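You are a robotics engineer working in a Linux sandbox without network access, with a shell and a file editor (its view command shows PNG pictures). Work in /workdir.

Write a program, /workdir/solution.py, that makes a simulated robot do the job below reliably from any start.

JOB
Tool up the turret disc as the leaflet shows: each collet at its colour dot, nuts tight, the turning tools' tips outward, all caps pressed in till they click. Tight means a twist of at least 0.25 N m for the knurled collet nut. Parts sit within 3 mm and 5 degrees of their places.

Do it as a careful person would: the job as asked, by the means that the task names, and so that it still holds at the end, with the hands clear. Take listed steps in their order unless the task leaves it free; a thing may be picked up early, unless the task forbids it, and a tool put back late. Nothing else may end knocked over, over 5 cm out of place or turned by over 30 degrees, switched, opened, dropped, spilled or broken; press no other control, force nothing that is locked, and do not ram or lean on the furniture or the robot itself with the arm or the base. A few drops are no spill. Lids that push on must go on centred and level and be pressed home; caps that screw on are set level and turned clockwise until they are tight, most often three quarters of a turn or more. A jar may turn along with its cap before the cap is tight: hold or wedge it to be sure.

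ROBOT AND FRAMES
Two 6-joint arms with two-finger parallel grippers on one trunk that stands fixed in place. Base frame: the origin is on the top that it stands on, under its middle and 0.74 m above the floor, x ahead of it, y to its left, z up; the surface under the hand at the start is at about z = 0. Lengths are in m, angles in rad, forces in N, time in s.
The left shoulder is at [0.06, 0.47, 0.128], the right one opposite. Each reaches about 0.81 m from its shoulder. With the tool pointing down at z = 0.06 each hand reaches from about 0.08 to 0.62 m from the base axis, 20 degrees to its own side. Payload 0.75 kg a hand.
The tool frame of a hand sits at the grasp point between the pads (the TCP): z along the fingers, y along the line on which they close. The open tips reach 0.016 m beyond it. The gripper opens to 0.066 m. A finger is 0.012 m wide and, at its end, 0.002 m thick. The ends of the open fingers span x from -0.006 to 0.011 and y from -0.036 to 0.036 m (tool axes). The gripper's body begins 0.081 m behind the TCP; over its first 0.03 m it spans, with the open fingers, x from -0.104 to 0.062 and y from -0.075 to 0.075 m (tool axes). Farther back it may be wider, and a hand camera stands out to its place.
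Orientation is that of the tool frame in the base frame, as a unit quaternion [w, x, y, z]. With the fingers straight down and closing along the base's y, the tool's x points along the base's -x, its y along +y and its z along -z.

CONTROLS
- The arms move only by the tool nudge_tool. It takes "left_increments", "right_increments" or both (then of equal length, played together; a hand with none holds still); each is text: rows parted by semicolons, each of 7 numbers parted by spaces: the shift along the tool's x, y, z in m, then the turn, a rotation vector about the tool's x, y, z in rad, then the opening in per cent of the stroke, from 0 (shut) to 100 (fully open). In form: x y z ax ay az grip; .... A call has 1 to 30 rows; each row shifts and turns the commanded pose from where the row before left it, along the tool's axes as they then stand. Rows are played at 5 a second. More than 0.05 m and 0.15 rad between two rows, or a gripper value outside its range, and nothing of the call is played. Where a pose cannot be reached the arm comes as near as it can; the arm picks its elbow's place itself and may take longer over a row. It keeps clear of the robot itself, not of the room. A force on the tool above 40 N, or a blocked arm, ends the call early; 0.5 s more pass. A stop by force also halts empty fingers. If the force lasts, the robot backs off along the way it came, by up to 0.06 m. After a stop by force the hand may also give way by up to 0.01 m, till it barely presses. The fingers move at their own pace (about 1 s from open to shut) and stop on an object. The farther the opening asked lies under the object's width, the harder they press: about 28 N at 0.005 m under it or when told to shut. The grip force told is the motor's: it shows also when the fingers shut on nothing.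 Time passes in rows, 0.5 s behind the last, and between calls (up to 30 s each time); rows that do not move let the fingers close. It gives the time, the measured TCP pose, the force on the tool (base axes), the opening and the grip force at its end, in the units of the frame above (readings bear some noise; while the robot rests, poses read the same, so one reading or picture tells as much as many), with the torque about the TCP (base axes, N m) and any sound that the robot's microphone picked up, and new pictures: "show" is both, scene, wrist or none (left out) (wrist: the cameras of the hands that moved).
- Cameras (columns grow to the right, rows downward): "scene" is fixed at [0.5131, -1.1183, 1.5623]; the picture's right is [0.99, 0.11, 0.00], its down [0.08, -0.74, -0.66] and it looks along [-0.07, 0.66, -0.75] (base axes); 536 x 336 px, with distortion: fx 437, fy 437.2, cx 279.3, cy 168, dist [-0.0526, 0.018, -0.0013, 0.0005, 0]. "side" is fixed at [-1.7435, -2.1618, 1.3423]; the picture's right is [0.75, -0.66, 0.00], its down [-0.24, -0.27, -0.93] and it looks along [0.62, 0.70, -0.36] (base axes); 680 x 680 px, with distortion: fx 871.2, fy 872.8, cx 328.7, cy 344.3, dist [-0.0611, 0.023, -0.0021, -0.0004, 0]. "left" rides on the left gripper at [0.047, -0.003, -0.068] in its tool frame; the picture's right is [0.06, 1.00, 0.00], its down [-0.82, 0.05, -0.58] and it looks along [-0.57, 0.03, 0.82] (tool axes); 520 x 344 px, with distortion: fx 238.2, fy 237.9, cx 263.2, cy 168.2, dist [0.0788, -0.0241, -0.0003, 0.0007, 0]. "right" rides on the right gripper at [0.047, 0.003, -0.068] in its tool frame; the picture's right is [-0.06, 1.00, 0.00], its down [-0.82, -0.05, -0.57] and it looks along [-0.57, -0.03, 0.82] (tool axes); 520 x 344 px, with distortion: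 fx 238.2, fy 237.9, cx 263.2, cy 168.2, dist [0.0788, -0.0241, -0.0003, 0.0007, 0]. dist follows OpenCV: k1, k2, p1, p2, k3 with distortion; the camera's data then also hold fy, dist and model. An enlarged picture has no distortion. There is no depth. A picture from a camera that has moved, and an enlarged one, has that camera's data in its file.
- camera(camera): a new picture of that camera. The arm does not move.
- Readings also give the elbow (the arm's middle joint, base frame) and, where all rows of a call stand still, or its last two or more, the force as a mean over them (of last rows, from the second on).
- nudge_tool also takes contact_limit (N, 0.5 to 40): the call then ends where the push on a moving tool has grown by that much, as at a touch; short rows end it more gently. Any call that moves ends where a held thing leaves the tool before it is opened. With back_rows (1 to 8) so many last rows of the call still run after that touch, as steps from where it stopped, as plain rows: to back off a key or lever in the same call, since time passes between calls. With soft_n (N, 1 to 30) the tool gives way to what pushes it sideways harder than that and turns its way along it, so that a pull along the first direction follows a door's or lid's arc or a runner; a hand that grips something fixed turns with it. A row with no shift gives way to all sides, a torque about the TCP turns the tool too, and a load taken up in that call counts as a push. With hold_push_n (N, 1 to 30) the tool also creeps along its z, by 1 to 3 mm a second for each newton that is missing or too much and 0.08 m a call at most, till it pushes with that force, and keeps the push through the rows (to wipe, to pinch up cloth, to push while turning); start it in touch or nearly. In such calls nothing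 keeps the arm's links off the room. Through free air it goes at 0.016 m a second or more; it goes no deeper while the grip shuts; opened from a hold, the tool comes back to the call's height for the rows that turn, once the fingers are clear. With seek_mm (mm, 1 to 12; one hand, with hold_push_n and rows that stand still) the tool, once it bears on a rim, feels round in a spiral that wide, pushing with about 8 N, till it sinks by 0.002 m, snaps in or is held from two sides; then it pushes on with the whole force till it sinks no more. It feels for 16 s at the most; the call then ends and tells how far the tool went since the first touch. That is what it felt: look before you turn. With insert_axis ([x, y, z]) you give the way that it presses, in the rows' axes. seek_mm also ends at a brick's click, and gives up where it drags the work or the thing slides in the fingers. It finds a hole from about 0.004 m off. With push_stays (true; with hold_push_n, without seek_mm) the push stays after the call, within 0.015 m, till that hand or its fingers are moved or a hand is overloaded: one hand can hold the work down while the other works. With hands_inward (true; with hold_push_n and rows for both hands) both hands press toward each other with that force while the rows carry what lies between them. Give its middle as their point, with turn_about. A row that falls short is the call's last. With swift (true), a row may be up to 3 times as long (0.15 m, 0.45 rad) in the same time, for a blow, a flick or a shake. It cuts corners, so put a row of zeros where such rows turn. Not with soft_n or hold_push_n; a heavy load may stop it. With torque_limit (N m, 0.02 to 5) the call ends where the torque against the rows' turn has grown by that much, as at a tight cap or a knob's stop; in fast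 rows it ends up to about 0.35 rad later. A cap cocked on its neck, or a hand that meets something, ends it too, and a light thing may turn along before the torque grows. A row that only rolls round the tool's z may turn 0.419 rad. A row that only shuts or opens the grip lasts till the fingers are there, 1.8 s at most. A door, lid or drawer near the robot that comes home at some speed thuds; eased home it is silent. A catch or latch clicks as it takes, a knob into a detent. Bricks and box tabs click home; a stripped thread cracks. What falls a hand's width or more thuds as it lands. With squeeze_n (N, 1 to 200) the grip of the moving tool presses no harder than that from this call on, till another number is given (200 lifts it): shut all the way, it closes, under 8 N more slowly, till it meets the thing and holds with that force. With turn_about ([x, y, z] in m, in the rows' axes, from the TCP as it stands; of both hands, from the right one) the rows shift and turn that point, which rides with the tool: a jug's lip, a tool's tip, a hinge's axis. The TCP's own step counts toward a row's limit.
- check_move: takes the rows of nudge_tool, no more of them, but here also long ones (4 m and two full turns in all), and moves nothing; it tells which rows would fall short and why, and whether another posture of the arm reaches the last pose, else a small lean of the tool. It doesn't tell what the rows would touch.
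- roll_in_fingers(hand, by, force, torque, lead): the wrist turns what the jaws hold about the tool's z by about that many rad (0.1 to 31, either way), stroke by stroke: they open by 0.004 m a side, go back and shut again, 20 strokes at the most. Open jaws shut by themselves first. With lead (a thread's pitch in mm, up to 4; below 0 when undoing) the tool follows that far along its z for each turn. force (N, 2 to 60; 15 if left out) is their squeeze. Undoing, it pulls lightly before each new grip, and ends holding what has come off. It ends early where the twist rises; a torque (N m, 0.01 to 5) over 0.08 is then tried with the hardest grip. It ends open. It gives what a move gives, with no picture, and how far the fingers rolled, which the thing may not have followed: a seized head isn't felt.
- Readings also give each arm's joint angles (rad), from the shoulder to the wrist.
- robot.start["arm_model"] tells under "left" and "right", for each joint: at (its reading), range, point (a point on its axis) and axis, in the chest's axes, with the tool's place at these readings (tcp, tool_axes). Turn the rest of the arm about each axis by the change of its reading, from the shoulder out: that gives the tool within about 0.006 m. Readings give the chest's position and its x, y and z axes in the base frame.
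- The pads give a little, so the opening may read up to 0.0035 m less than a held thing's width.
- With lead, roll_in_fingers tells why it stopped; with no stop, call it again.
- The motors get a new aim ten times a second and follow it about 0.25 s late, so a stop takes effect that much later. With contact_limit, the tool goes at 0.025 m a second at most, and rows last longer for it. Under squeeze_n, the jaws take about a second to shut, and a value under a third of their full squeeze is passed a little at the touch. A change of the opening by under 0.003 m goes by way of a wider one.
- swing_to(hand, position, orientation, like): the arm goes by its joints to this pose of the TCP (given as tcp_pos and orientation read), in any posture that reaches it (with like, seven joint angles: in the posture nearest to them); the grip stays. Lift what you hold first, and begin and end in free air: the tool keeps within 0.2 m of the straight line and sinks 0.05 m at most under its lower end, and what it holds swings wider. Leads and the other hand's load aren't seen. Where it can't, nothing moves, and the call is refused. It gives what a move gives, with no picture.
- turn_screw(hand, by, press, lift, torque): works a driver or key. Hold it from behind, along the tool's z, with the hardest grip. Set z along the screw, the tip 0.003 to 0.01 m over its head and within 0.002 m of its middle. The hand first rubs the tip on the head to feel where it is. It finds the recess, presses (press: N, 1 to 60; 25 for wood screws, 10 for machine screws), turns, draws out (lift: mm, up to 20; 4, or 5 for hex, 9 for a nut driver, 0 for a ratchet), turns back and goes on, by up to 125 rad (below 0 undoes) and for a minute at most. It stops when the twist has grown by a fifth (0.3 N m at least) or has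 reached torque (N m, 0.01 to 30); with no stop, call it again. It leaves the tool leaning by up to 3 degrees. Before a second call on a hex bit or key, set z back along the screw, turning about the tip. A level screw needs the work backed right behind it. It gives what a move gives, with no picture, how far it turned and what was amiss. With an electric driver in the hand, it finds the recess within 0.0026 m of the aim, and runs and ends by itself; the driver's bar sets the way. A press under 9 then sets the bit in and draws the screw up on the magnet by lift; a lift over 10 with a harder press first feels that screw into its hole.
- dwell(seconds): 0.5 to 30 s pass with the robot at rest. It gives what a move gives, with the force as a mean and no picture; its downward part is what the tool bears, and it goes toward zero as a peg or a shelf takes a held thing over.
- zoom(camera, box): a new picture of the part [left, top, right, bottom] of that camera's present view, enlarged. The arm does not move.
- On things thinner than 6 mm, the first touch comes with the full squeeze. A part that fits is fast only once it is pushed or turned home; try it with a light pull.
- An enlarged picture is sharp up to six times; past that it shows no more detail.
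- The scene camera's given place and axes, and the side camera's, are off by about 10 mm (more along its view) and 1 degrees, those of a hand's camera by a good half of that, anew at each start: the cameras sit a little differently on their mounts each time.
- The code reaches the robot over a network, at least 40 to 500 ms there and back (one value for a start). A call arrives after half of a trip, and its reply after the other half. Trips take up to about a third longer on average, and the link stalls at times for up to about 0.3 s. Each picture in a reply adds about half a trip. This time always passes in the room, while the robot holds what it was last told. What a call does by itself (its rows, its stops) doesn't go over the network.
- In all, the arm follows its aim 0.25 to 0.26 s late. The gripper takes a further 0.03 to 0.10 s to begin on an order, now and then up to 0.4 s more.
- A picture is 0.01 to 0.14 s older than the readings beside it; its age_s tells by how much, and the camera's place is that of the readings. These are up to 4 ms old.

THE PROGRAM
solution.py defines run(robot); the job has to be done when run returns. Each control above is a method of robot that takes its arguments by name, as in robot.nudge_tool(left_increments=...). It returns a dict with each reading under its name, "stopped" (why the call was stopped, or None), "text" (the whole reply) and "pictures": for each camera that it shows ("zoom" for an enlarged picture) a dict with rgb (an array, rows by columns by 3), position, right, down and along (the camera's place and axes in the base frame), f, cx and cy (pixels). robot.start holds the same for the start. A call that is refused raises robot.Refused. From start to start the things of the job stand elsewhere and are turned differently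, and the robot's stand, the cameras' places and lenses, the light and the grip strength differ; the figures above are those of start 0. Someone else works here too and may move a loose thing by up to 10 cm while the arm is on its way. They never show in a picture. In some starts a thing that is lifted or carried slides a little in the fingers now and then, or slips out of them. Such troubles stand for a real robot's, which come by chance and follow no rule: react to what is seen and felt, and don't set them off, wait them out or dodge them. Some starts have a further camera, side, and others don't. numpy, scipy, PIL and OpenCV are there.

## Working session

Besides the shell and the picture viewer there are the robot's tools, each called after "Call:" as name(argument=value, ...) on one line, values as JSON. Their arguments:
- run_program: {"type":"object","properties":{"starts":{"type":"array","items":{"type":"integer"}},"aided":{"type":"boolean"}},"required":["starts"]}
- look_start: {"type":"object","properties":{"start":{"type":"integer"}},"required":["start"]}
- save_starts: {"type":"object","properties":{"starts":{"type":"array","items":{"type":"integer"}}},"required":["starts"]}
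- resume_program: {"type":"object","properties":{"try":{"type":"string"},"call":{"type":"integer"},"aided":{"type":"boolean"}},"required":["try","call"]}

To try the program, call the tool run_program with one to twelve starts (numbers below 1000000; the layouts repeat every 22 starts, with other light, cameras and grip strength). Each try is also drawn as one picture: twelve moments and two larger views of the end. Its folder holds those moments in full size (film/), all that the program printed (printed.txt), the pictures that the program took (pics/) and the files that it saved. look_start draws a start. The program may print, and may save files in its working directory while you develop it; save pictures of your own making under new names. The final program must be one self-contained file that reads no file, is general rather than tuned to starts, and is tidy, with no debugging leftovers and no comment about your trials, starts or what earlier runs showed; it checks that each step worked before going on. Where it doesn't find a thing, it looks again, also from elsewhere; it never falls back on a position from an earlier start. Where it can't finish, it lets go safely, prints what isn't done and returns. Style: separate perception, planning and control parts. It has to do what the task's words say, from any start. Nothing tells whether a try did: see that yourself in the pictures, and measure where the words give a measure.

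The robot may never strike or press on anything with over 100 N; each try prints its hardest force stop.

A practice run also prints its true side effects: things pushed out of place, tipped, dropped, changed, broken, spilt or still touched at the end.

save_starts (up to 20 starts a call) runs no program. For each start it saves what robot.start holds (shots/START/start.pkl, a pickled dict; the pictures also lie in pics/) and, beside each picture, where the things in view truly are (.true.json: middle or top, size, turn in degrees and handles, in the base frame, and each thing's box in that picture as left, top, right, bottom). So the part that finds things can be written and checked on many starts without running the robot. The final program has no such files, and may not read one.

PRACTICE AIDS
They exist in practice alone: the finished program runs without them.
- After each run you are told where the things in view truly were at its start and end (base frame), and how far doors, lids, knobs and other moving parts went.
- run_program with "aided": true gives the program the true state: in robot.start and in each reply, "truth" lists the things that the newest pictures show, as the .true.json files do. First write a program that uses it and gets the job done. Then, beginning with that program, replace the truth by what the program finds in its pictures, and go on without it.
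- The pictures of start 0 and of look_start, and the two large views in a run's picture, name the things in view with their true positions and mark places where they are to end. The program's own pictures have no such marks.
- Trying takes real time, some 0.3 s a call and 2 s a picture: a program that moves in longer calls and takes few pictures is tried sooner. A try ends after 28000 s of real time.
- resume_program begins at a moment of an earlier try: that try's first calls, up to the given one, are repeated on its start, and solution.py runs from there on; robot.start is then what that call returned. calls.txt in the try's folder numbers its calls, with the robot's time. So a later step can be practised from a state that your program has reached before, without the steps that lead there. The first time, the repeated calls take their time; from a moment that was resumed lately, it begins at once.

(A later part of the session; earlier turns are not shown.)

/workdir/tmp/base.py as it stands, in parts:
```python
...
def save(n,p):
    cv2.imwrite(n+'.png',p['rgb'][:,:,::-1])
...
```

Call:
run_program(starts=[194,195,196,197,198,199])

```text
start 194: the program ran to its end; ended at 2157 s after 1201 calls; force stops 0; side effects: none; picture: runs/048_start194/film.png
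truly, at the start (base frame, m): collet holder middle [0.098, 0.213, 0.037], turned -127.0 degrees; red collet middle [0.49, -0.096, 0.038], turned -90.0 degrees; gold spot drill middle [0.556, -0.075, 0.037], turned -90.0 degrees; collet holder middle [0.203, 0.354, 0.037], turned -90.0 degrees; yellow collet middle [0.49, -0.171, 0.038], turned -90.0 degrees; black twist drill middle [0.556, -0.123, 0.042], turned -90.0 degrees; collet holder middle [0.458, 0.236, 0.037], turned -50.0 degrees; green collet middle [0.49, -0.246, 0.038], turned -90.0 degrees; silver reamer middle [0.556, -0.171, 0.041], turned -90.0 degrees; turning holder middle [0.589, 0.404, 0.037], turned -29.0 degrees; black facing tool middle [0.548, -0.219, 0.039], turned -90.0 degrees; turning holder middle [0.547, 0.193, 0.037], turned 36.0 degrees; silver threading tool middle [0.548, -0.267, 0.039], turned -90.0 degrees; knurled collet nut middle [0.225, 0.002, 0.013], turned -128.0 degrees; knurled collet nut middle [0.255, -0.071, 0.013], turned 105.0 degrees; knurled collet nut middle [0.147, -0.179, 0.013], turned -71.0 degrees
truly, at the end (base frame, m): collet holder middle [0.442, 0.028, 0.065], turned -138.0 degrees; red collet middle [0.298, 0.028, 0.096], turned -91.0 degrees; gold spot drill middle [0.298, 0.028, 0.111], turned -47.0 degrees; collet holder middle [0.37, 0.202, 0.065], turned 178.0 degrees; yellow collet middle [0.442, 0.028, 0.096], turned 20.0 degrees; black twist drill middle [0.442, 0.028, 0.116], turned 11.0 degrees; collet holder middle [0.298, 0.028, 0.065], turned 133.0 degrees; green collet middle [0.37, 0.202, 0.096], turned 16.0 degrees; silver reamer middle [0.37, 0.203, 0.115], turned -3.0 degrees; turning holder middle [0.268, 0.1, 0.065], turned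 -1.0 degrees; black facing tool middle [0.26, 0.1, 0.113], turned -90.0 degrees; turning holder middle [0.472, 0.1, 0.065], turned 89.0 degrees; silver threading tool middle [0.48, 0.1, 0.113], turned 91.0 degrees; knurled collet nut middle [0.37, 0.202, 0.104], turned -66.0 degrees; knurled collet nut middle [0.442, 0.028, 0.104], turned 67.0 degrees; knurled collet nut middle [0.298, 0.028, 0.104], turned -156.0 degrees
The disc is tooled up.

start 195: the program ran to its end; ended at 2221 s after 1362 calls; force stops 0; side effects: none; picture: runs/048_start195/film.png
truly, at the start (base frame, m): collet holder middle [0.149, 0.201, 0.037], turned -43.0 degrees; red collet middle [0.338, -0.097, 0.038], turned -98.0 degrees; gold spot drill middle [0.407, -0.085, 0.037], turned -98.0 degrees; collet holder middle [0.215, 0.695, 0.023], turned -127.0 degrees; yellow collet middle [0.328, -0.171, 0.038], turned -98.0 degrees; black twist drill middle [0.4, -0.133, 0.042], turned -98.0 degrees; collet holder middle [0.037, 0.277, 0.023], turned 68.0 degrees; green collet middle [0.317, -0.245, 0.038], turned -98.0 degrees; silver reamer middle [0.393, -0.18, 0.041], turned -98.0 degrees; turning holder middle [0.406, 0.218, 0.037], turned 174.0 degrees; black facing tool middle [0.378, -0.227, 0.039], turned -98.0 degrees; turning holder middle [0.515, 0.408, 0.037], turned -112.0 degrees; silver threading tool middle [0.371, -0.274, 0.039], turned -98.0 degrees; knurled collet nut middle [0.142, -0.017, 0.013], turned 138.0 degrees; knurled collet nut middle [0.11, -0.107, 0.013], turned 39.0 degrees; knurled collet nut middle [0.243, -0.09, 0.013], turned -96.0 degrees
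truly, at the end (base frame, m): collet holder middle [0.342, 0.028, 0.065], turned -47.0 degrees; red collet middle [0.198, 0.028, 0.096], turned -52.0 degrees; collet holder middle [0.198, 0.028, 0.065], turned 133.0 degrees; yellow collet middle [0.342, 0.028, 0.096], turned -82.0 degrees; black twist drill middle [0.342, 0.028, 0.116], turned -2.0 degrees; collet holder middle [0.27, 0.202, 0.065], turned -3.0 degrees; silver reamer middle [0.269, 0.203, 0.115], turned 7.0 degrees; turning holder middle [0.168, 0.1, 0.065], turned 89.0 degrees; turning holder middle [0.372, 0.1, 0.065], turned 180.0 degrees; silver threading tool middle [0.38, 0.1, 0.113], turned 90.0 degrees; knurled collet nut middle [0.27, 0.202, 0.104], turned -167.0 degrees; knurled collet nut middle [0.342, 0.028, 0.104], turned -105.0 degrees; knurled collet nut middle [0.198, 0.028, 0.104], turned -127.0 degrees; blue blanking cap middle [0.342, 0.172, 0.06], turned 156.0 degrees; blue blanking cap middle [0.27, -0.002, 0.06], turned 19.0 degrees; blue blanking cap middle [0.198, 0.172, 0.06], turned -91.0 degrees
The disc is tooled up.

start 196: the program ran to its end; ended at 2020 s after 1296 calls; force stops 0; side effects: none; picture: runs/048_start196/film.png
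truly, at the start (base frame, m): collet holder middle [0.27, 0.581, 0.037], turned 79.0 degrees; red collet middle [0.289, -0.111, 0.038], turned -76.0 degrees; gold spot drill middle [0.348, -0.075, 0.037], turned -76.0 degrees; collet holder middle [0.448, 0.115, 0.037], turned 95.0 degrees; yellow collet middle [0.308, -0.184, 0.038], turned -76.0 degrees; black twist drill middle [0.36, -0.121, 0.042], turned -76.0 degrees; collet holder middle [0.425, 0.196, 0.037], turned 112.0 degrees; green collet middle [0.326, -0.257, 0.038], turned -76.0 degrees; silver reamer middle [0.372, -0.168, 0.041], turned -76.0 degrees; turning holder middle [0.407, 0.553, 0.037], turned 118.0 degrees; black facing tool middle [0.375, -0.216, 0.039], turned -76.0 degrees; turning holder middle [0.219, 0.74, 0.026], turned 79.0 degrees; silver threading tool middle [0.387, -0.263, 0.039], turned -76.0 degrees; knurled collet nut middle [0.114, -0.002, 0.013], turned -122.0 degrees; knurled collet nut middle [0.147, -0.138, 0.013], turned -170.0 degrees; knurled collet nut middle [0.003, -0.213, 0.013], turned -102.0 degrees
truly, at the end (base frame, m): collet holder middle [0.342, 0.028, 0.065], turned 42.0 degrees; red collet middle [0.198, 0.028, 0.096], turned -37.0 degrees; gold spot drill middle [0.198, 0.028, 0.111], turned -64.0 degrees; collet holder middle [0.27, 0.202, 0.065], turned -3.0 degrees; yellow collet middle [0.342, 0.027, 0.096], turned -35.0 degrees; black twist drill middle [0.342, 0.027, 0.116], turned 1.0 degrees; collet holder middle [0.198, 0.028, 0.065], turned -47.0 degrees; green collet middle [0.27, 0.203, 0.096], turned 57.0 degrees; silver reamer middle [0.27, 0.203, 0.115], turned 15.0 degrees; turning holder middle [0.372, 0.1, 0.065], turned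 0.0 degrees; black facing tool middle [0.16, 0.1, 0.113], turned -91.0 degrees; turning holder middle [0.168, 0.1, 0.065], turned -91.0 degrees; silver threading tool middle [0.38, 0.1, 0.113], turned 90.0 degrees; knurled collet nut middle [0.27, 0.202, 0.104], turned -51.0 degrees; knurled collet nut middle [0.342, 0.028, 0.104], turned 14.0 degrees; knurled collet nut middle [0.198, 0.028, 0.104], turned 173.0 degrees
the facing tool at station 1: the facing tool does not go in
The disc is tooled up.

start 197: the program ran to its end; ended at 1923 s after 1467 calls; force stops 0; side effects: none; picture: runs/048_start197/film.png
truly, at the start (base frame, m): collet holder middle [0.34, 0.514, 0.037], turned 169.0 degrees; red collet middle [0.445, -0.144, 0.038], turned -123.0 degrees; gold spot drill middle [0.512, -0.162, 0.037], turned -123.0 degrees; collet holder middle [0.281, 0.22, 0.037], turned 94.0 degrees; yellow collet middle [0.404, -0.207, 0.038], turned -123.0 degrees; black twist drill middle [0.486, -0.202, 0.042], turned -123.0 degrees; collet holder middle [0.161, 0.226, 0.037], turned -24.0 degrees; green collet middle [0.364, -0.27, 0.038], turned -123.0 degrees; silver reamer middle [0.46, -0.243, 0.041], turned -123.0 degrees; turning holder middle [0.597, 0.369, 0.037], turned 83.0 degrees; black facing tool middle [0.427, -0.278, 0.039], turned -123.0 degrees; turning holder middle [0.523, 0.132, 0.037], turned 107.0 degrees; silver threading tool middle [0.401, -0.319, 0.039], turned -123.0 degrees; knurled collet nut middle [0.209, -0.108, 0.013], turned 65.0 degrees; knurled collet nut middle [0.237, -0.204, 0.013], turned 18.0 degrees; knurled collet nut middle [0.127, -0.183, 0.013], turned -158.0 degrees
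truly, at the end (base frame, m): collet holder middle [0.298, -0.022, 0.065], turned -138.0 degrees; red collet middle [0.298, -0.022, 0.096], turned -77.0 degrees; collet holder middle [0.37, 0.152, 0.065], turned 87.0 degrees; yellow collet middle [0.442, -0.022, 0.096], turned -64.0 degrees; black twist drill middle [0.442, -0.022, 0.116], turned -150.0 degrees; collet holder middle [0.442, -0.022, 0.065], turned -48.0 degrees; green collet middle [0.37, 0.152, 0.096], turned 17.0 degrees; silver reamer middle [0.37, 0.152, 0.115], turned -1.0 degrees; turning holder middle [0.268, 0.05, 0.065], turned 0.0 degrees; black facing tool middle [0.259, 0.05, 0.113], turned -89.0 degrees; turning holder middle [0.472, 0.05, 0.065], turned 90.0 degrees; silver threading tool middle [0.48, 0.049, 0.113], turned 90.0 degrees; knurled collet nut middle [0.37, 0.152, 0.104], turned 66.0 degrees; knurled collet nut middle [0.298, -0.022, 0.104], turned -138.0 degrees; knurled collet nut middle [0.442, -0.022, 0.104], turned 7.0 degrees; blue blanking cap middle [0.37, -0.052, 0.06], turned 110.0 degrees
The disc is tooled up.

start 198: the program ran to its end; ended at 1911 s after 1222 calls; force stops 0; side effects: none; picture: runs/048_start198/film.png
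truly, at the start (base frame, m): collet holder middle [0.351, 0.59, 0.037], turned -6.0 degrees; red collet middle [0.386, -0.119, 0.038], turned -90.0 degrees; gold spot drill middle [0.452, -0.098, 0.037], turned -90.0 degrees; collet holder middle [0.215, 0.288, 0.023], turned 144.0 degrees; yellow collet middle [0.386, -0.194, 0.038], turned -90.0 degrees; black twist drill middle [0.452, -0.146, 0.042], turned -90.0 degrees; collet holder middle [0.226, 0.214, 0.037], turned -161.0 degrees; green collet middle [0.386, -0.269, 0.038], turned -90.0 degrees; silver reamer middle [0.452, -0.194, 0.041], turned -90.0 degrees; turning holder middle [0.626, 0.483, 0.037], turned 120.0 degrees; black facing tool middle [0.443, -0.242, 0.039], turned -90.0 degrees; turning holder middle [0.532, 0.228, 0.037], turned -162.0 degrees; silver threading tool middle [0.444, -0.29, 0.039], turned -90.0 degrees; knurled collet nut middle [0.208, 0.031, 0.013], turned -90.0 degrees; knurled collet nut middle [0.293, -0.125, 0.013], turned 59.0 degrees; knurled collet nut middle [0.248, -0.215, 0.013], turned 95.0 degrees
truly, at the end (base frame, m): collet holder middle [0.298, 0.028, 0.065], turned -138.0 degrees; red collet middle [0.298, 0.028, 0.096], turned -90.0 degrees; gold spot drill middle [0.298, 0.028, 0.111], turned -93.0 degrees; collet holder middle [0.37, 0.202, 0.065], turned -3.0 degrees; yellow collet middle [0.443, 0.028, 0.096], turned 42.0 degrees; black twist drill middle [0.443, 0.028, 0.116], turned -3.0 degrees; collet holder middle [0.442, 0.028, 0.065], turned 132.0 degrees; green collet middle [0.37, 0.202, 0.096], turned 20.0 degrees; silver reamer middle [0.37, 0.202, 0.115], turned -177.0 degrees; turning holder middle [0.472, 0.1, 0.065], turned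 90.0 degrees; black facing tool middle [0.259, 0.1, 0.113], turned -90.0 degrees; turning holder middle [0.268, 0.1, 0.065], turned -89.0 degrees; silver threading tool middle [0.48, 0.1, 0.113], turned 90.0 degrees; knurled collet nut middle [0.37, 0.202, 0.104], turned -20.0 degrees; knurled collet nut middle [0.442, 0.028, 0.104], turned -18.0 degrees; knurled collet nut middle [0.298, 0.028, 0.104], turned 28.0 degrees
The disc is tooled up.

start 199: the program ran to its end; ended at 2079 s after 1236 calls; force stops 0; side effects: none; picture: runs/048_start199/film.png
truly, at the start (base frame, m): collet holder middle [0.293, 0.531, 0.037], turned 135.0 degrees; red collet middle [0.31, -0.167, 0.038], turned -73.0 degrees; gold spot drill middle [0.366, -0.128, 0.037], turned -73.0 degrees; collet holder middle [0.092, 0.189, 0.037], turned -68.0 degrees; yellow collet middle [0.332, -0.239, 0.038], turned -73.0 degrees; black twist drill middle [0.381, -0.174, 0.042], turned -73.0 degrees; collet holder middle [0.498, 0.437, 0.037], turned 160.0 degrees; green collet middle [0.354, -0.311, 0.038], turned -73.0 degrees; silver reamer middle [0.395, -0.219, 0.041], turned -73.0 degrees; turning holder middle [0.451, 0.201, 0.037], turned -72.0 degrees; black facing tool middle [0.401, -0.268, 0.039], turned -73.0 degrees; turning holder middle [0.184, 0.2, 0.037], turned 93.0 degrees; silver threading tool middle [0.416, -0.314, 0.039], turned -73.0 degrees; knurled collet nut middle [0.091, -0.08, 0.013], turned 152.0 degrees; knurled collet nut middle [0.037, -0.201, 0.013], turned 91.0 degrees; blue blanking cap middle [0.189, 0.4, 0.012], turned -49.0 degrees
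truly, at the end (base frame, m): collet holder middle [0.198, -0.022, 0.065], turned -48.0 degrees; red collet middle [0.198, -0.022, 0.096], turned -18.0 degrees; gold spot drill middle [0.198, -0.022, 0.111], turned -17.0 degrees; collet holder middle [0.27, 0.152, 0.065], turned -93.0 degrees; yellow collet middle [0.342, -0.022, 0.096], turned -42.0 degrees; black twist drill middle [0.342, -0.022, 0.116], turned -17.0 degrees; collet holder middle [0.342, -0.022, 0.065], turned 133.0 degrees; green collet middle [0.271, 0.152, 0.096], turned -92.0 degrees; silver reamer middle [0.271, 0.153, 0.115], turned 30.0 degrees; turning holder middle [0.168, 0.05, 0.065], turned -90.0 degrees; black facing tool middle [0.16, 0.05, 0.113], turned -90.0 degrees; turning holder middle [0.372, 0.05, 0.065], turned 91.0 degrees; silver threading tool middle [0.38, 0.05, 0.113], turned 90.0 degrees; knurled collet nut middle [0.27, 0.152, 0.104], turned 160.0 degrees; knurled collet nut middle [0.342, -0.022, 0.104], turned 73.0 degrees; knurled collet nut middle [0.198, -0.022, 0.104], turned 140.0 degrees
the blue cap at station 3: the fingers shut to 0 mm on the blue cap
The disc is tooled up.
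```

```bash
cd /workdir && cmp solution.py tmp/final_candidate.py && echo same; ls runs/047_start187/film; ls runs/047_start187/pics | tail -4; python3 -c "
import cv2,glob
for f in sorted(glob.glob('runs/047_start187/film/*'))[-3:]+['runs/047_start187/film.png']: print(f,cv2.imread(f).shape)"
```

```text
same
00_0s.png
01_59s.png
02_108s.png
03_190s.png
04_319s.png
05_494s.png
06_685s.png
07_942s.png
08_1161s.png
09_1430s.png
10_1675s.png
11_1990s.png
964_zoom.json
964_zoom.png
968_zoom.json
968_zoom.png
runs/047_start187/film/09_1430s.png (400, 640, 3)
runs/047_start187/film/10_1675s.png (400, 640, 3)
runs/047_start187/film/11_1990s.png (400, 640, 3)
runs/047_start187/film.png (1000, 1280, 3)
```

```bash
cd /workdir && cmp solution.py tmp/final_candidate.py && echo same && ls runs/048_start195 runs/048_start195/film runs/047_start187 | head -60
```

```text
same
runs/047_start187:
calls.txt
film
film.png
pics
printed.txt
solution.py

runs/048_start195:
calls.txt
film
film.png
pics
printed.txt
solution.py

runs/048_start195/film:
00_0s.png
01_58s.png
02_118s.png
03_205s.png
04_347s.png
05_544s.png
06_747s.png
07_971s.png
08_1194s.png
09_1472s.png
10_1811s.png
11_2221s.png
```

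View /workdir/runs/048_start195/film.png

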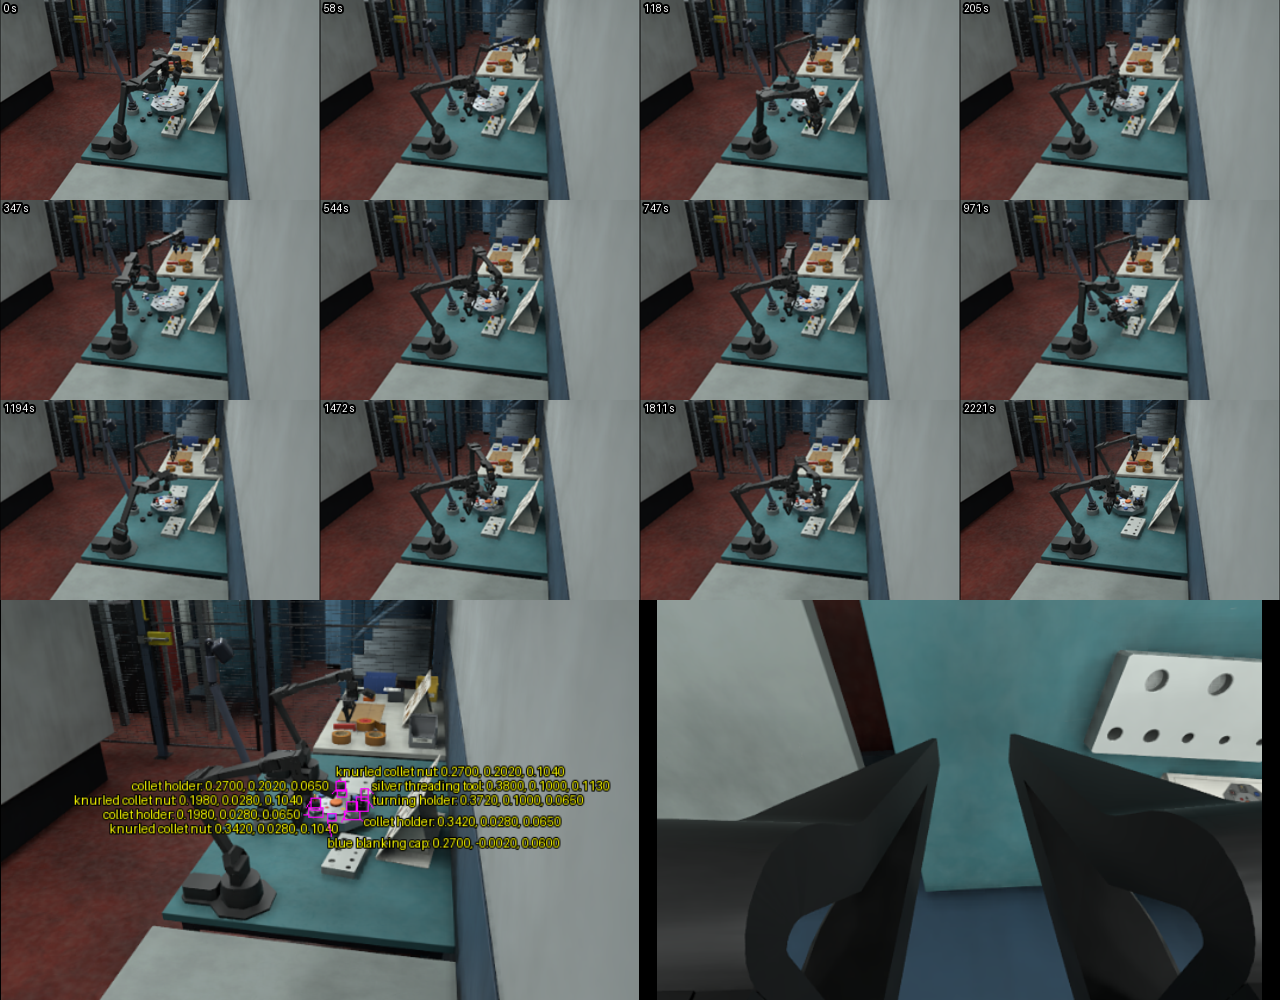

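```bash
cd /workdir && for d in runs/047_start187 runs/047_start189 runs/047_start191 runs/047_start193 runs/048_start195 runs/048_start197; do echo $d; ls $d/pics/*.png | wc -l; ls $d/pics/*.png | sort -V | tail -8 | xargs -n1 basename | tr '\n' ' '; echo; tail -4 $d/printed.txt; done
python3 - <<'E'
import glob,re
from PIL import Image, ImageDraw
ds=['047_start187','047_start189','047_start191','047_start193','048_start195','048_start197']
W,H=420,278
M=Image.new('RGB',(W*4,H*6))
for i,d in enumerate(ds):
    fs=[f for f in glob.glob(f'runs/{d}/pics/*.png') if 'scene' not in f and 'side' not in f]
    fs.sort(key=lambda f:int(re.findall(r'(\d+)_',f.split('/')[-1])[0]))
    for j,f in enumerate(fs[-4:]):
        im=Image.open(f).convert('RGB').resize((W,H))
        ImageDraw.Draw(im).text((4,4),d+' '+f.split('/')[-1],fill=(255,255,0))
        M.paste(im,(j*W,i*H))
M.save('tmp/end_check.png')
E
```

```text
runs/047_start187
187
1272_zoom.png 1287_zoom.png 1289_left.png 1290_zoom.png 1307_zoom.png 1309_left.png 1310_zoom.png 1329_zoom.png 
The disc is tooled up.
runs/047_start189
240
1358_zoom.png 1360_zoom.png 1378_zoom.png 1381_zoom.png 1385_zoom.png 1387_left.png 1388_zoom.png 1406_zoom.png 
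the collet holder at station 7: the left arm was stopped on its way: stopped in row 5 (left hand): the force on the tool passed its limit at 40 N (the readings are from after the stop); the commanded pose is now the measured one
the collet holder at station 7: the left arm was stopped on its way: stopped in row 7 (left hand): the force on the tool passed its limit at 40 N (the readings are from after the stop); the commanded pose is now the measured one
the turning holder at station 5: the turning holder is not where it was seen
The disc is tooled up.
runs/047_start191
189
1265_zoom.png 1267_zoom.png 1280_zoom.png 1282_zoom.png 1299_zoom.png 1302_left.png 1303_zoom.png 1323_zoom.png 
The disc is tooled up.
runs/047_start193
235
1584_zoom.png 1600_zoom.png 1602_left.png 1603_zoom.png 1619_zoom.png 1621_left.png 1622_zoom.png 1639_zoom.png 
the orange cap in the middle: the orange cap slipped from the left hand
The disc is tooled up.
runs/048_start195
196
1368_zoom.png 1371_zoom.png 1385_zoom.png 1387_zoom.png 1402_zoom.png 1404_left.png 1405_zoom.png 1422_zoom.png 
The disc is tooled up.
runs/048_start197
212
1464_zoom.png 1468_zoom.png 1483_zoom.png 1485_zoom.png 1502_zoom.png 1504_left.png 1505_zoom.png 1524_zoom.png 
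The disc is tooled up.
```

View /workdir/tmp/end_check.png

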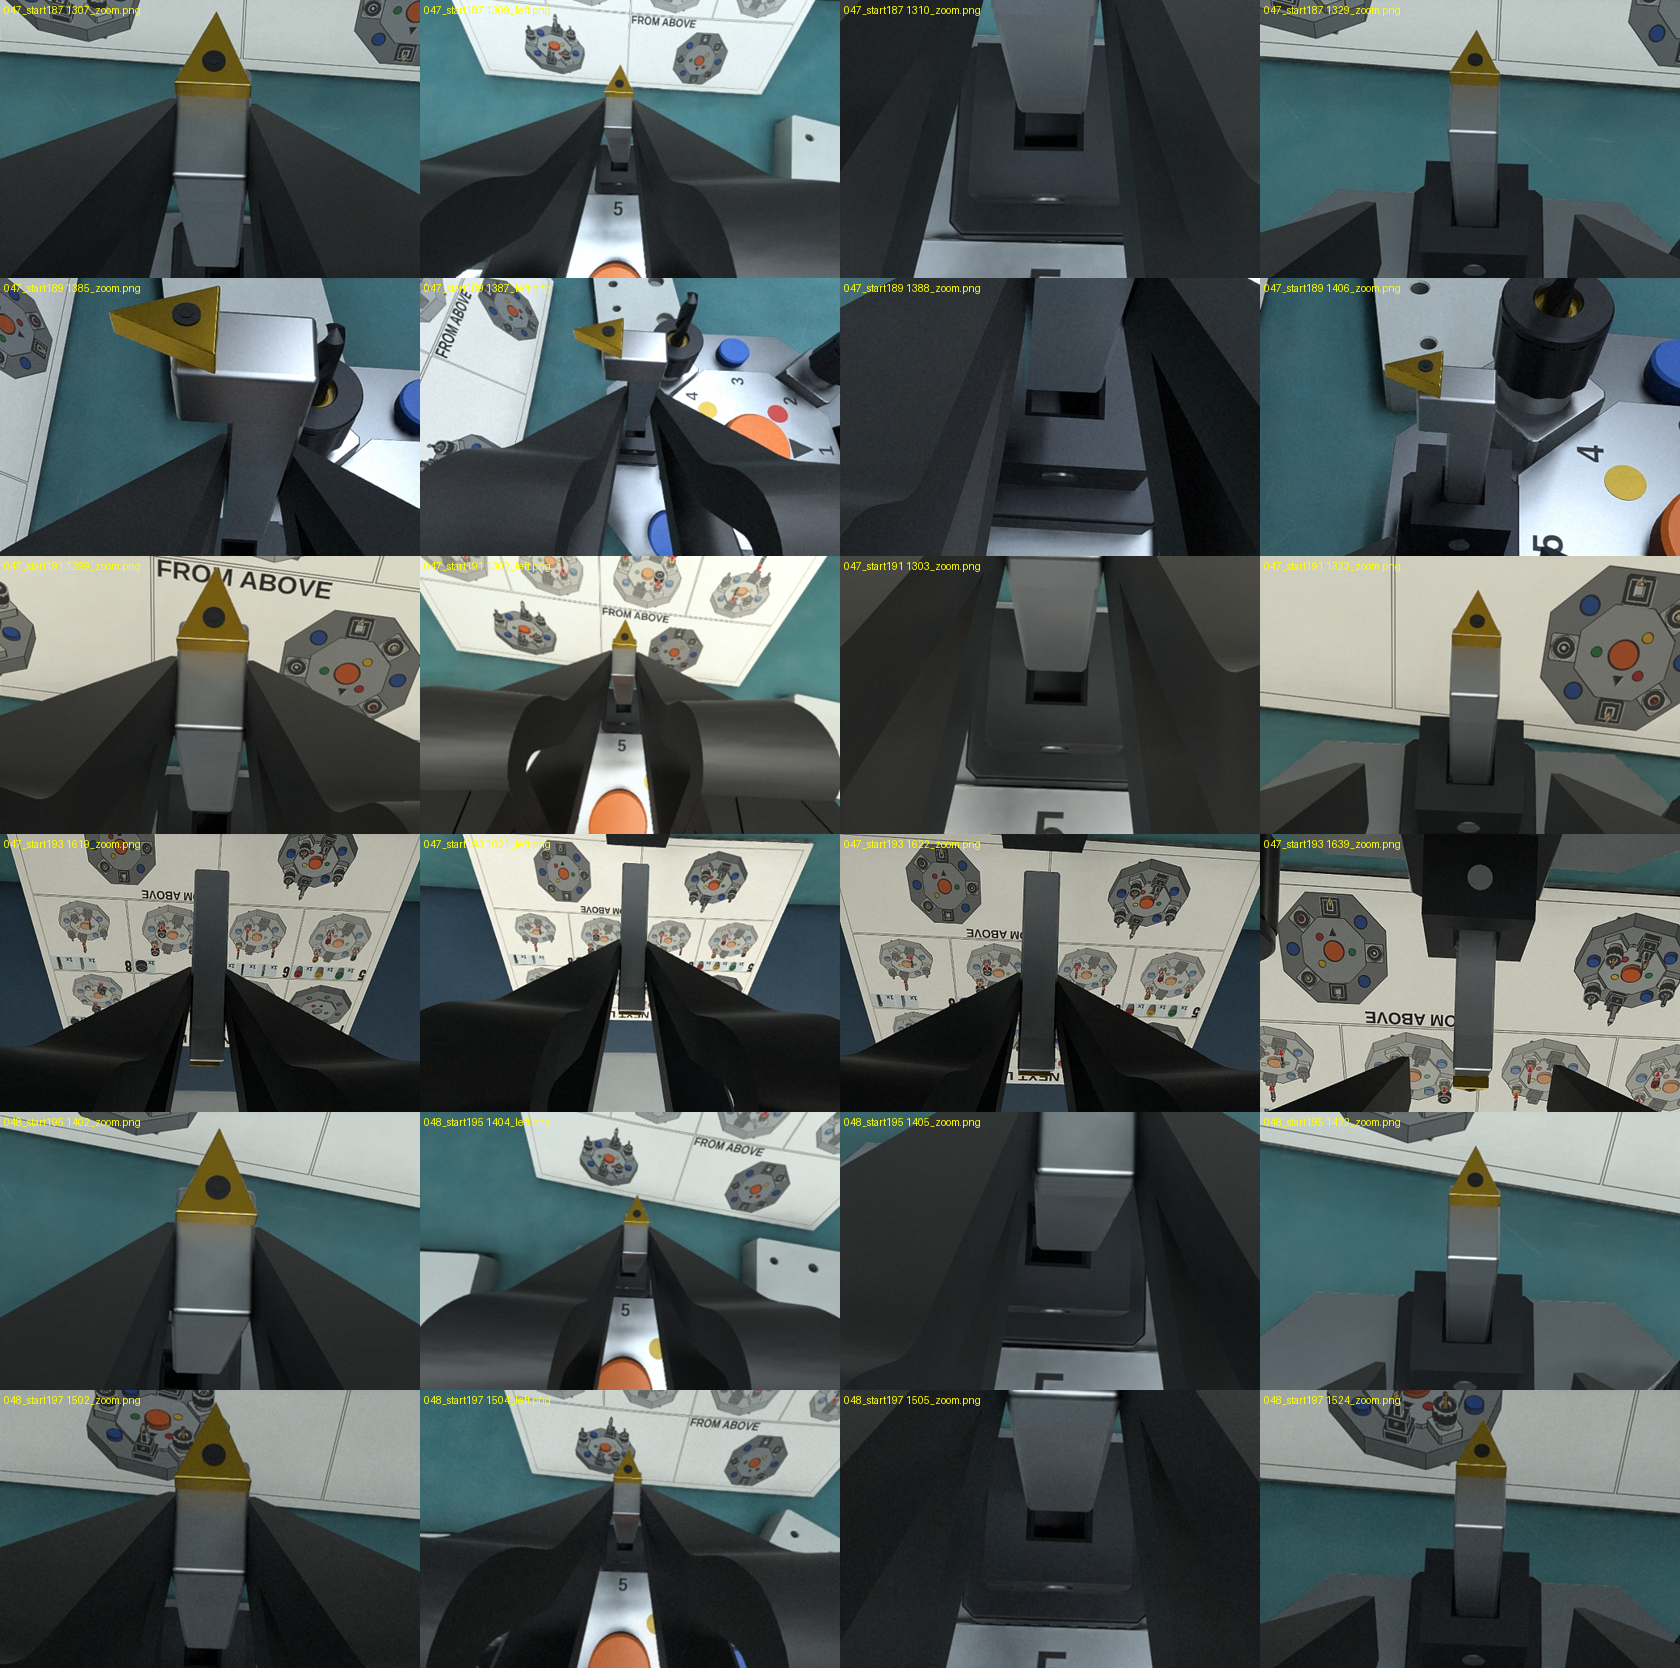

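```bash
cd /workdir && python3 - <<'E'
import glob,re
from PIL import Image, ImageDraw
ds=['047_start187','047_start189','047_start191','047_start193','048_start195','048_start197']
W,H=330,218
M=Image.new('RGB',(W*6,H*6))
for i,d in enumerate(ds):
    fs=[f for f in glob.glob(f'runs/{d}/pics/*.png') if 'scene' not in f and 'side' not in f and 'zoom' not in f]
    fs.sort(key=lambda f:int(re.findall(r'(\d+)_',f.split('/')[-1])[0]))
    print(d,[f.split('/')[-1] for f in fs[-8:]])
    for j,f in enumerate(fs[-7:-1]):
        im=Image.open(f).convert('RGB').resize((W,H))
        ImageDraw.Draw(im).text((4,4),d+' '+f.split('/')[-1],fill=(255,255,0))
        M.paste(im,(j*W,i*H))
M.save('tmp/end_check2.png')
M=Image.new('RGB',(640*3,480*2))
for i,d in enumerate(ds):
    im=Image.open(f'runs/{d}/film.png').convert('RGB')
    f=sorted(glob.glob(f'runs/{d}/film/11_*.png'))[0]
    a=Image.open(f).convert('RGB'); w,h=a.size
    a=a.crop((int(w*.36),int(h*.36),int(w*.70),int(h*.76))).resize((640,480),Image.LANCZOS)
    ImageDraw.Draw(a).text((4,4),d,fill=(255,255,0))
    M.paste(a,((i%3)*640,(i//3)*480))
M.save('tmp/end_check3.png')
E
```

```text
047_start187 ['938_right.png', '1053_right.png', '1160_right.png', '1214_left.png', '1232_left.png', '1271_left.png', '1289_left.png', '1309_left.png']
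047_start189 ['873_right.png', '912_right.png', '952_right.png', '994_left.png', '1095_right.png', '1206_right.png', '1307_right.png', '1387_left.png']
047_start191 ['848_left.png', '959_right.png', '1080_right.png', '1187_right.png', '1205_right.png', '1224_right.png', '1244_right.png', '1302_left.png']
047_start193 ['1305_right.png', '1335_right.png', '1485_left.png', '1545_left.png', '1562_left.png', '1583_left.png', '1602_left.png', '1621_left.png']
048_start195 ['907_right.png', '946_right.png', '986_left.png', '1089_left.png', '1121_left.png', '1229_right.png', '1348_left.png', '1404_left.png']
048_start197 ['1240_right.png', '1346_right.png', '1364_right.png', '1384_right.png', '1404_right.png', '1426_right.png', '1445_right.png', '1504_left.png']
```

View /workdir/tmp/end_check2.png

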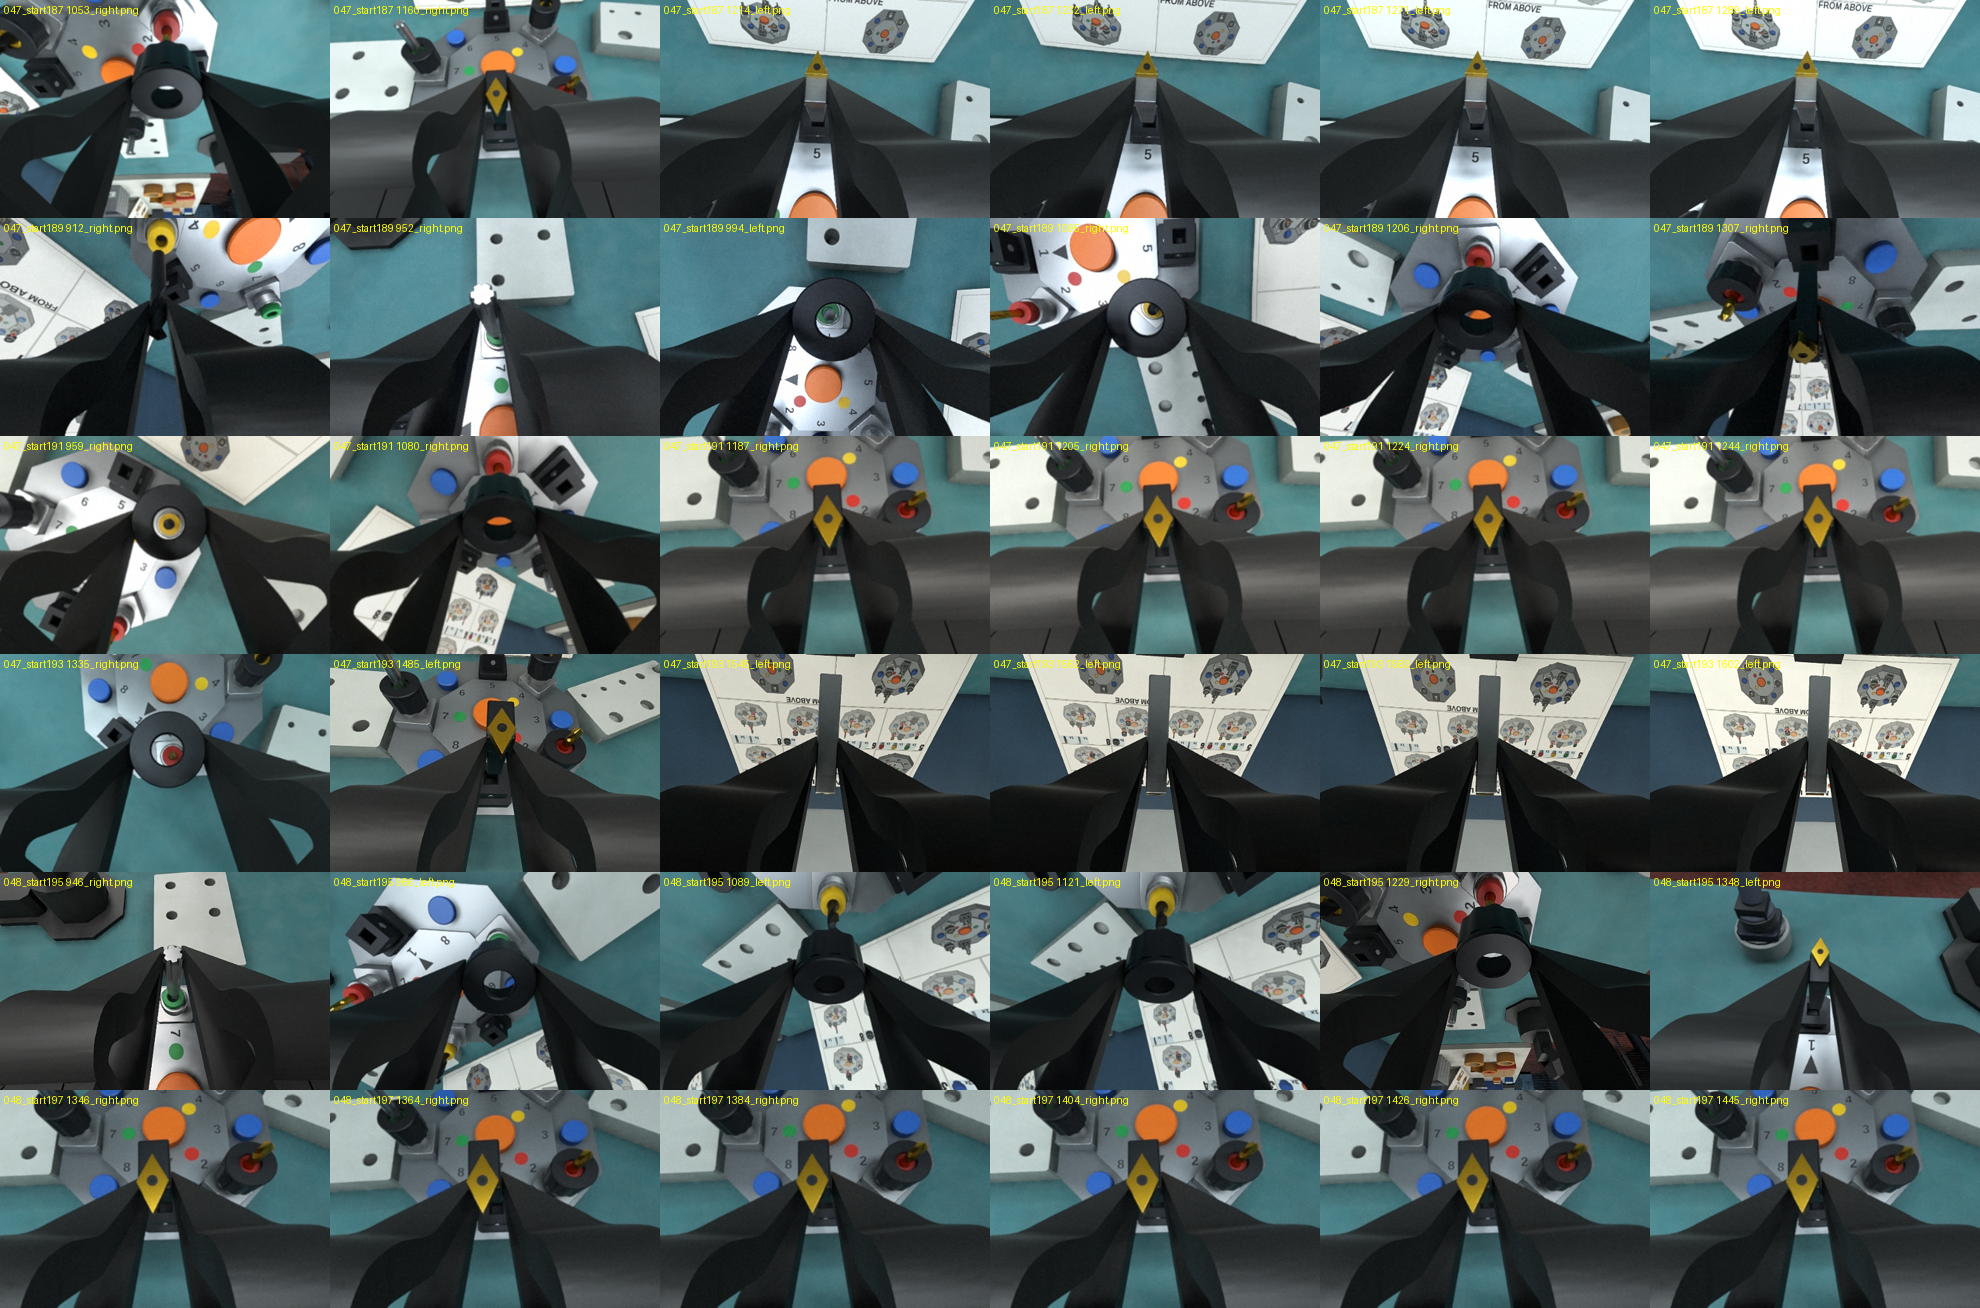

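View /workdir/tmp/end_check3.png

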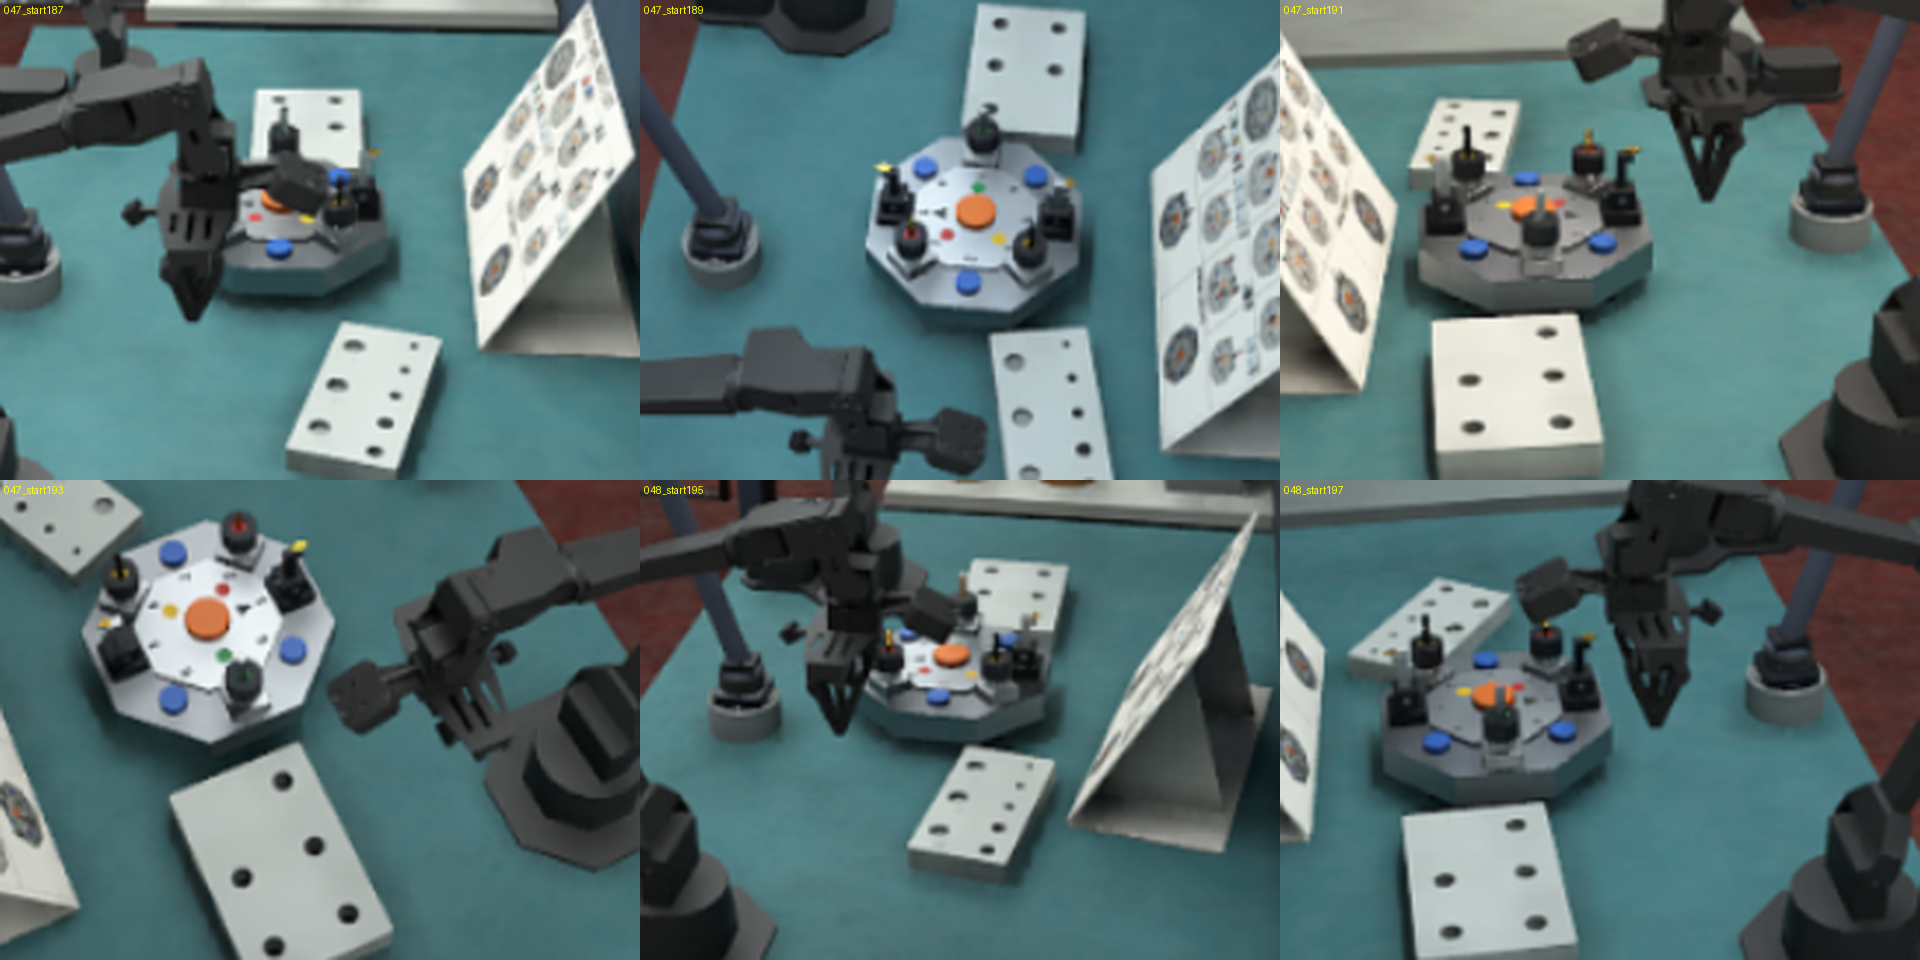

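```bash
cd /workdir && ls runs/048_start195/pics/*.png | xargs -n1 basename | sort -n | tail -14 | tr '\n' ' '; echo; grep -E '^ *(134[6-9]|135[0-9]|136[0-5])\b' runs/048_start197/calls.txt | cut -c1-170
python3 - <<'E'
import glob,re
from PIL import Image, ImageDraw
fs=[f for f in glob.glob('runs/048_start195/pics/*.png') if 1346<=int(f.split('/')[-1].split('_')[0])<=1372]
fs.sort(key=lambda f:int(f.split('/')[-1].split('_')[0]))
fs=fs[-6:]
W,H=480,318
M=Image.new('RGB',(W*3,H*2))
for j,f in enumerate(fs):
    im=Image.open(f).convert('RGB').resize((W,H)); ImageDraw.Draw(im).text((4,4),f.split('/')[-1],fill=(255,255,0)); M.paste(im,((j%3)*W,(j//3)*H))
M.save('tmp/end_check4.png')
E
```

```text
1314_zoom.png 1328_zoom.png 1330_zoom.png 1346_zoom.png 1348_left.png 1349_zoom.png 1368_zoom.png 1371_zoom.png 1385_zoom.png 1387_zoom.png 1402_zoom.png 1404_left.png 1405_zoom.png 1422_zoom.png 
1346 1777.3 s nudge_tool
1347 1778.0 s nudge_tool
1348 1778.8 s nudge_tool
1349 1779.5 s nudge_tool
1350 1780.3 s nudge_tool
1351 1781.0 s nudge_tool
1352 1781.8 s nudge_tool
1353 1782.5 s nudge_tool
1354 1783.3 s nudge_tool
1355 1784.0 s nudge_tool
1356 1784.8 s nudge_tool
1357 1785.5 s nudge_tool
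1358 1786.3 s nudge_tool
1359 1787.0 s nudge_tool
1360 1787.8 s nudge_tool
1361 1789.0 s nudge_tool
1362 1789.0 s zoom
1363 1790.7 s nudge_tool
1364 1790.8 s camera
1365 1791.0 s zoom
```

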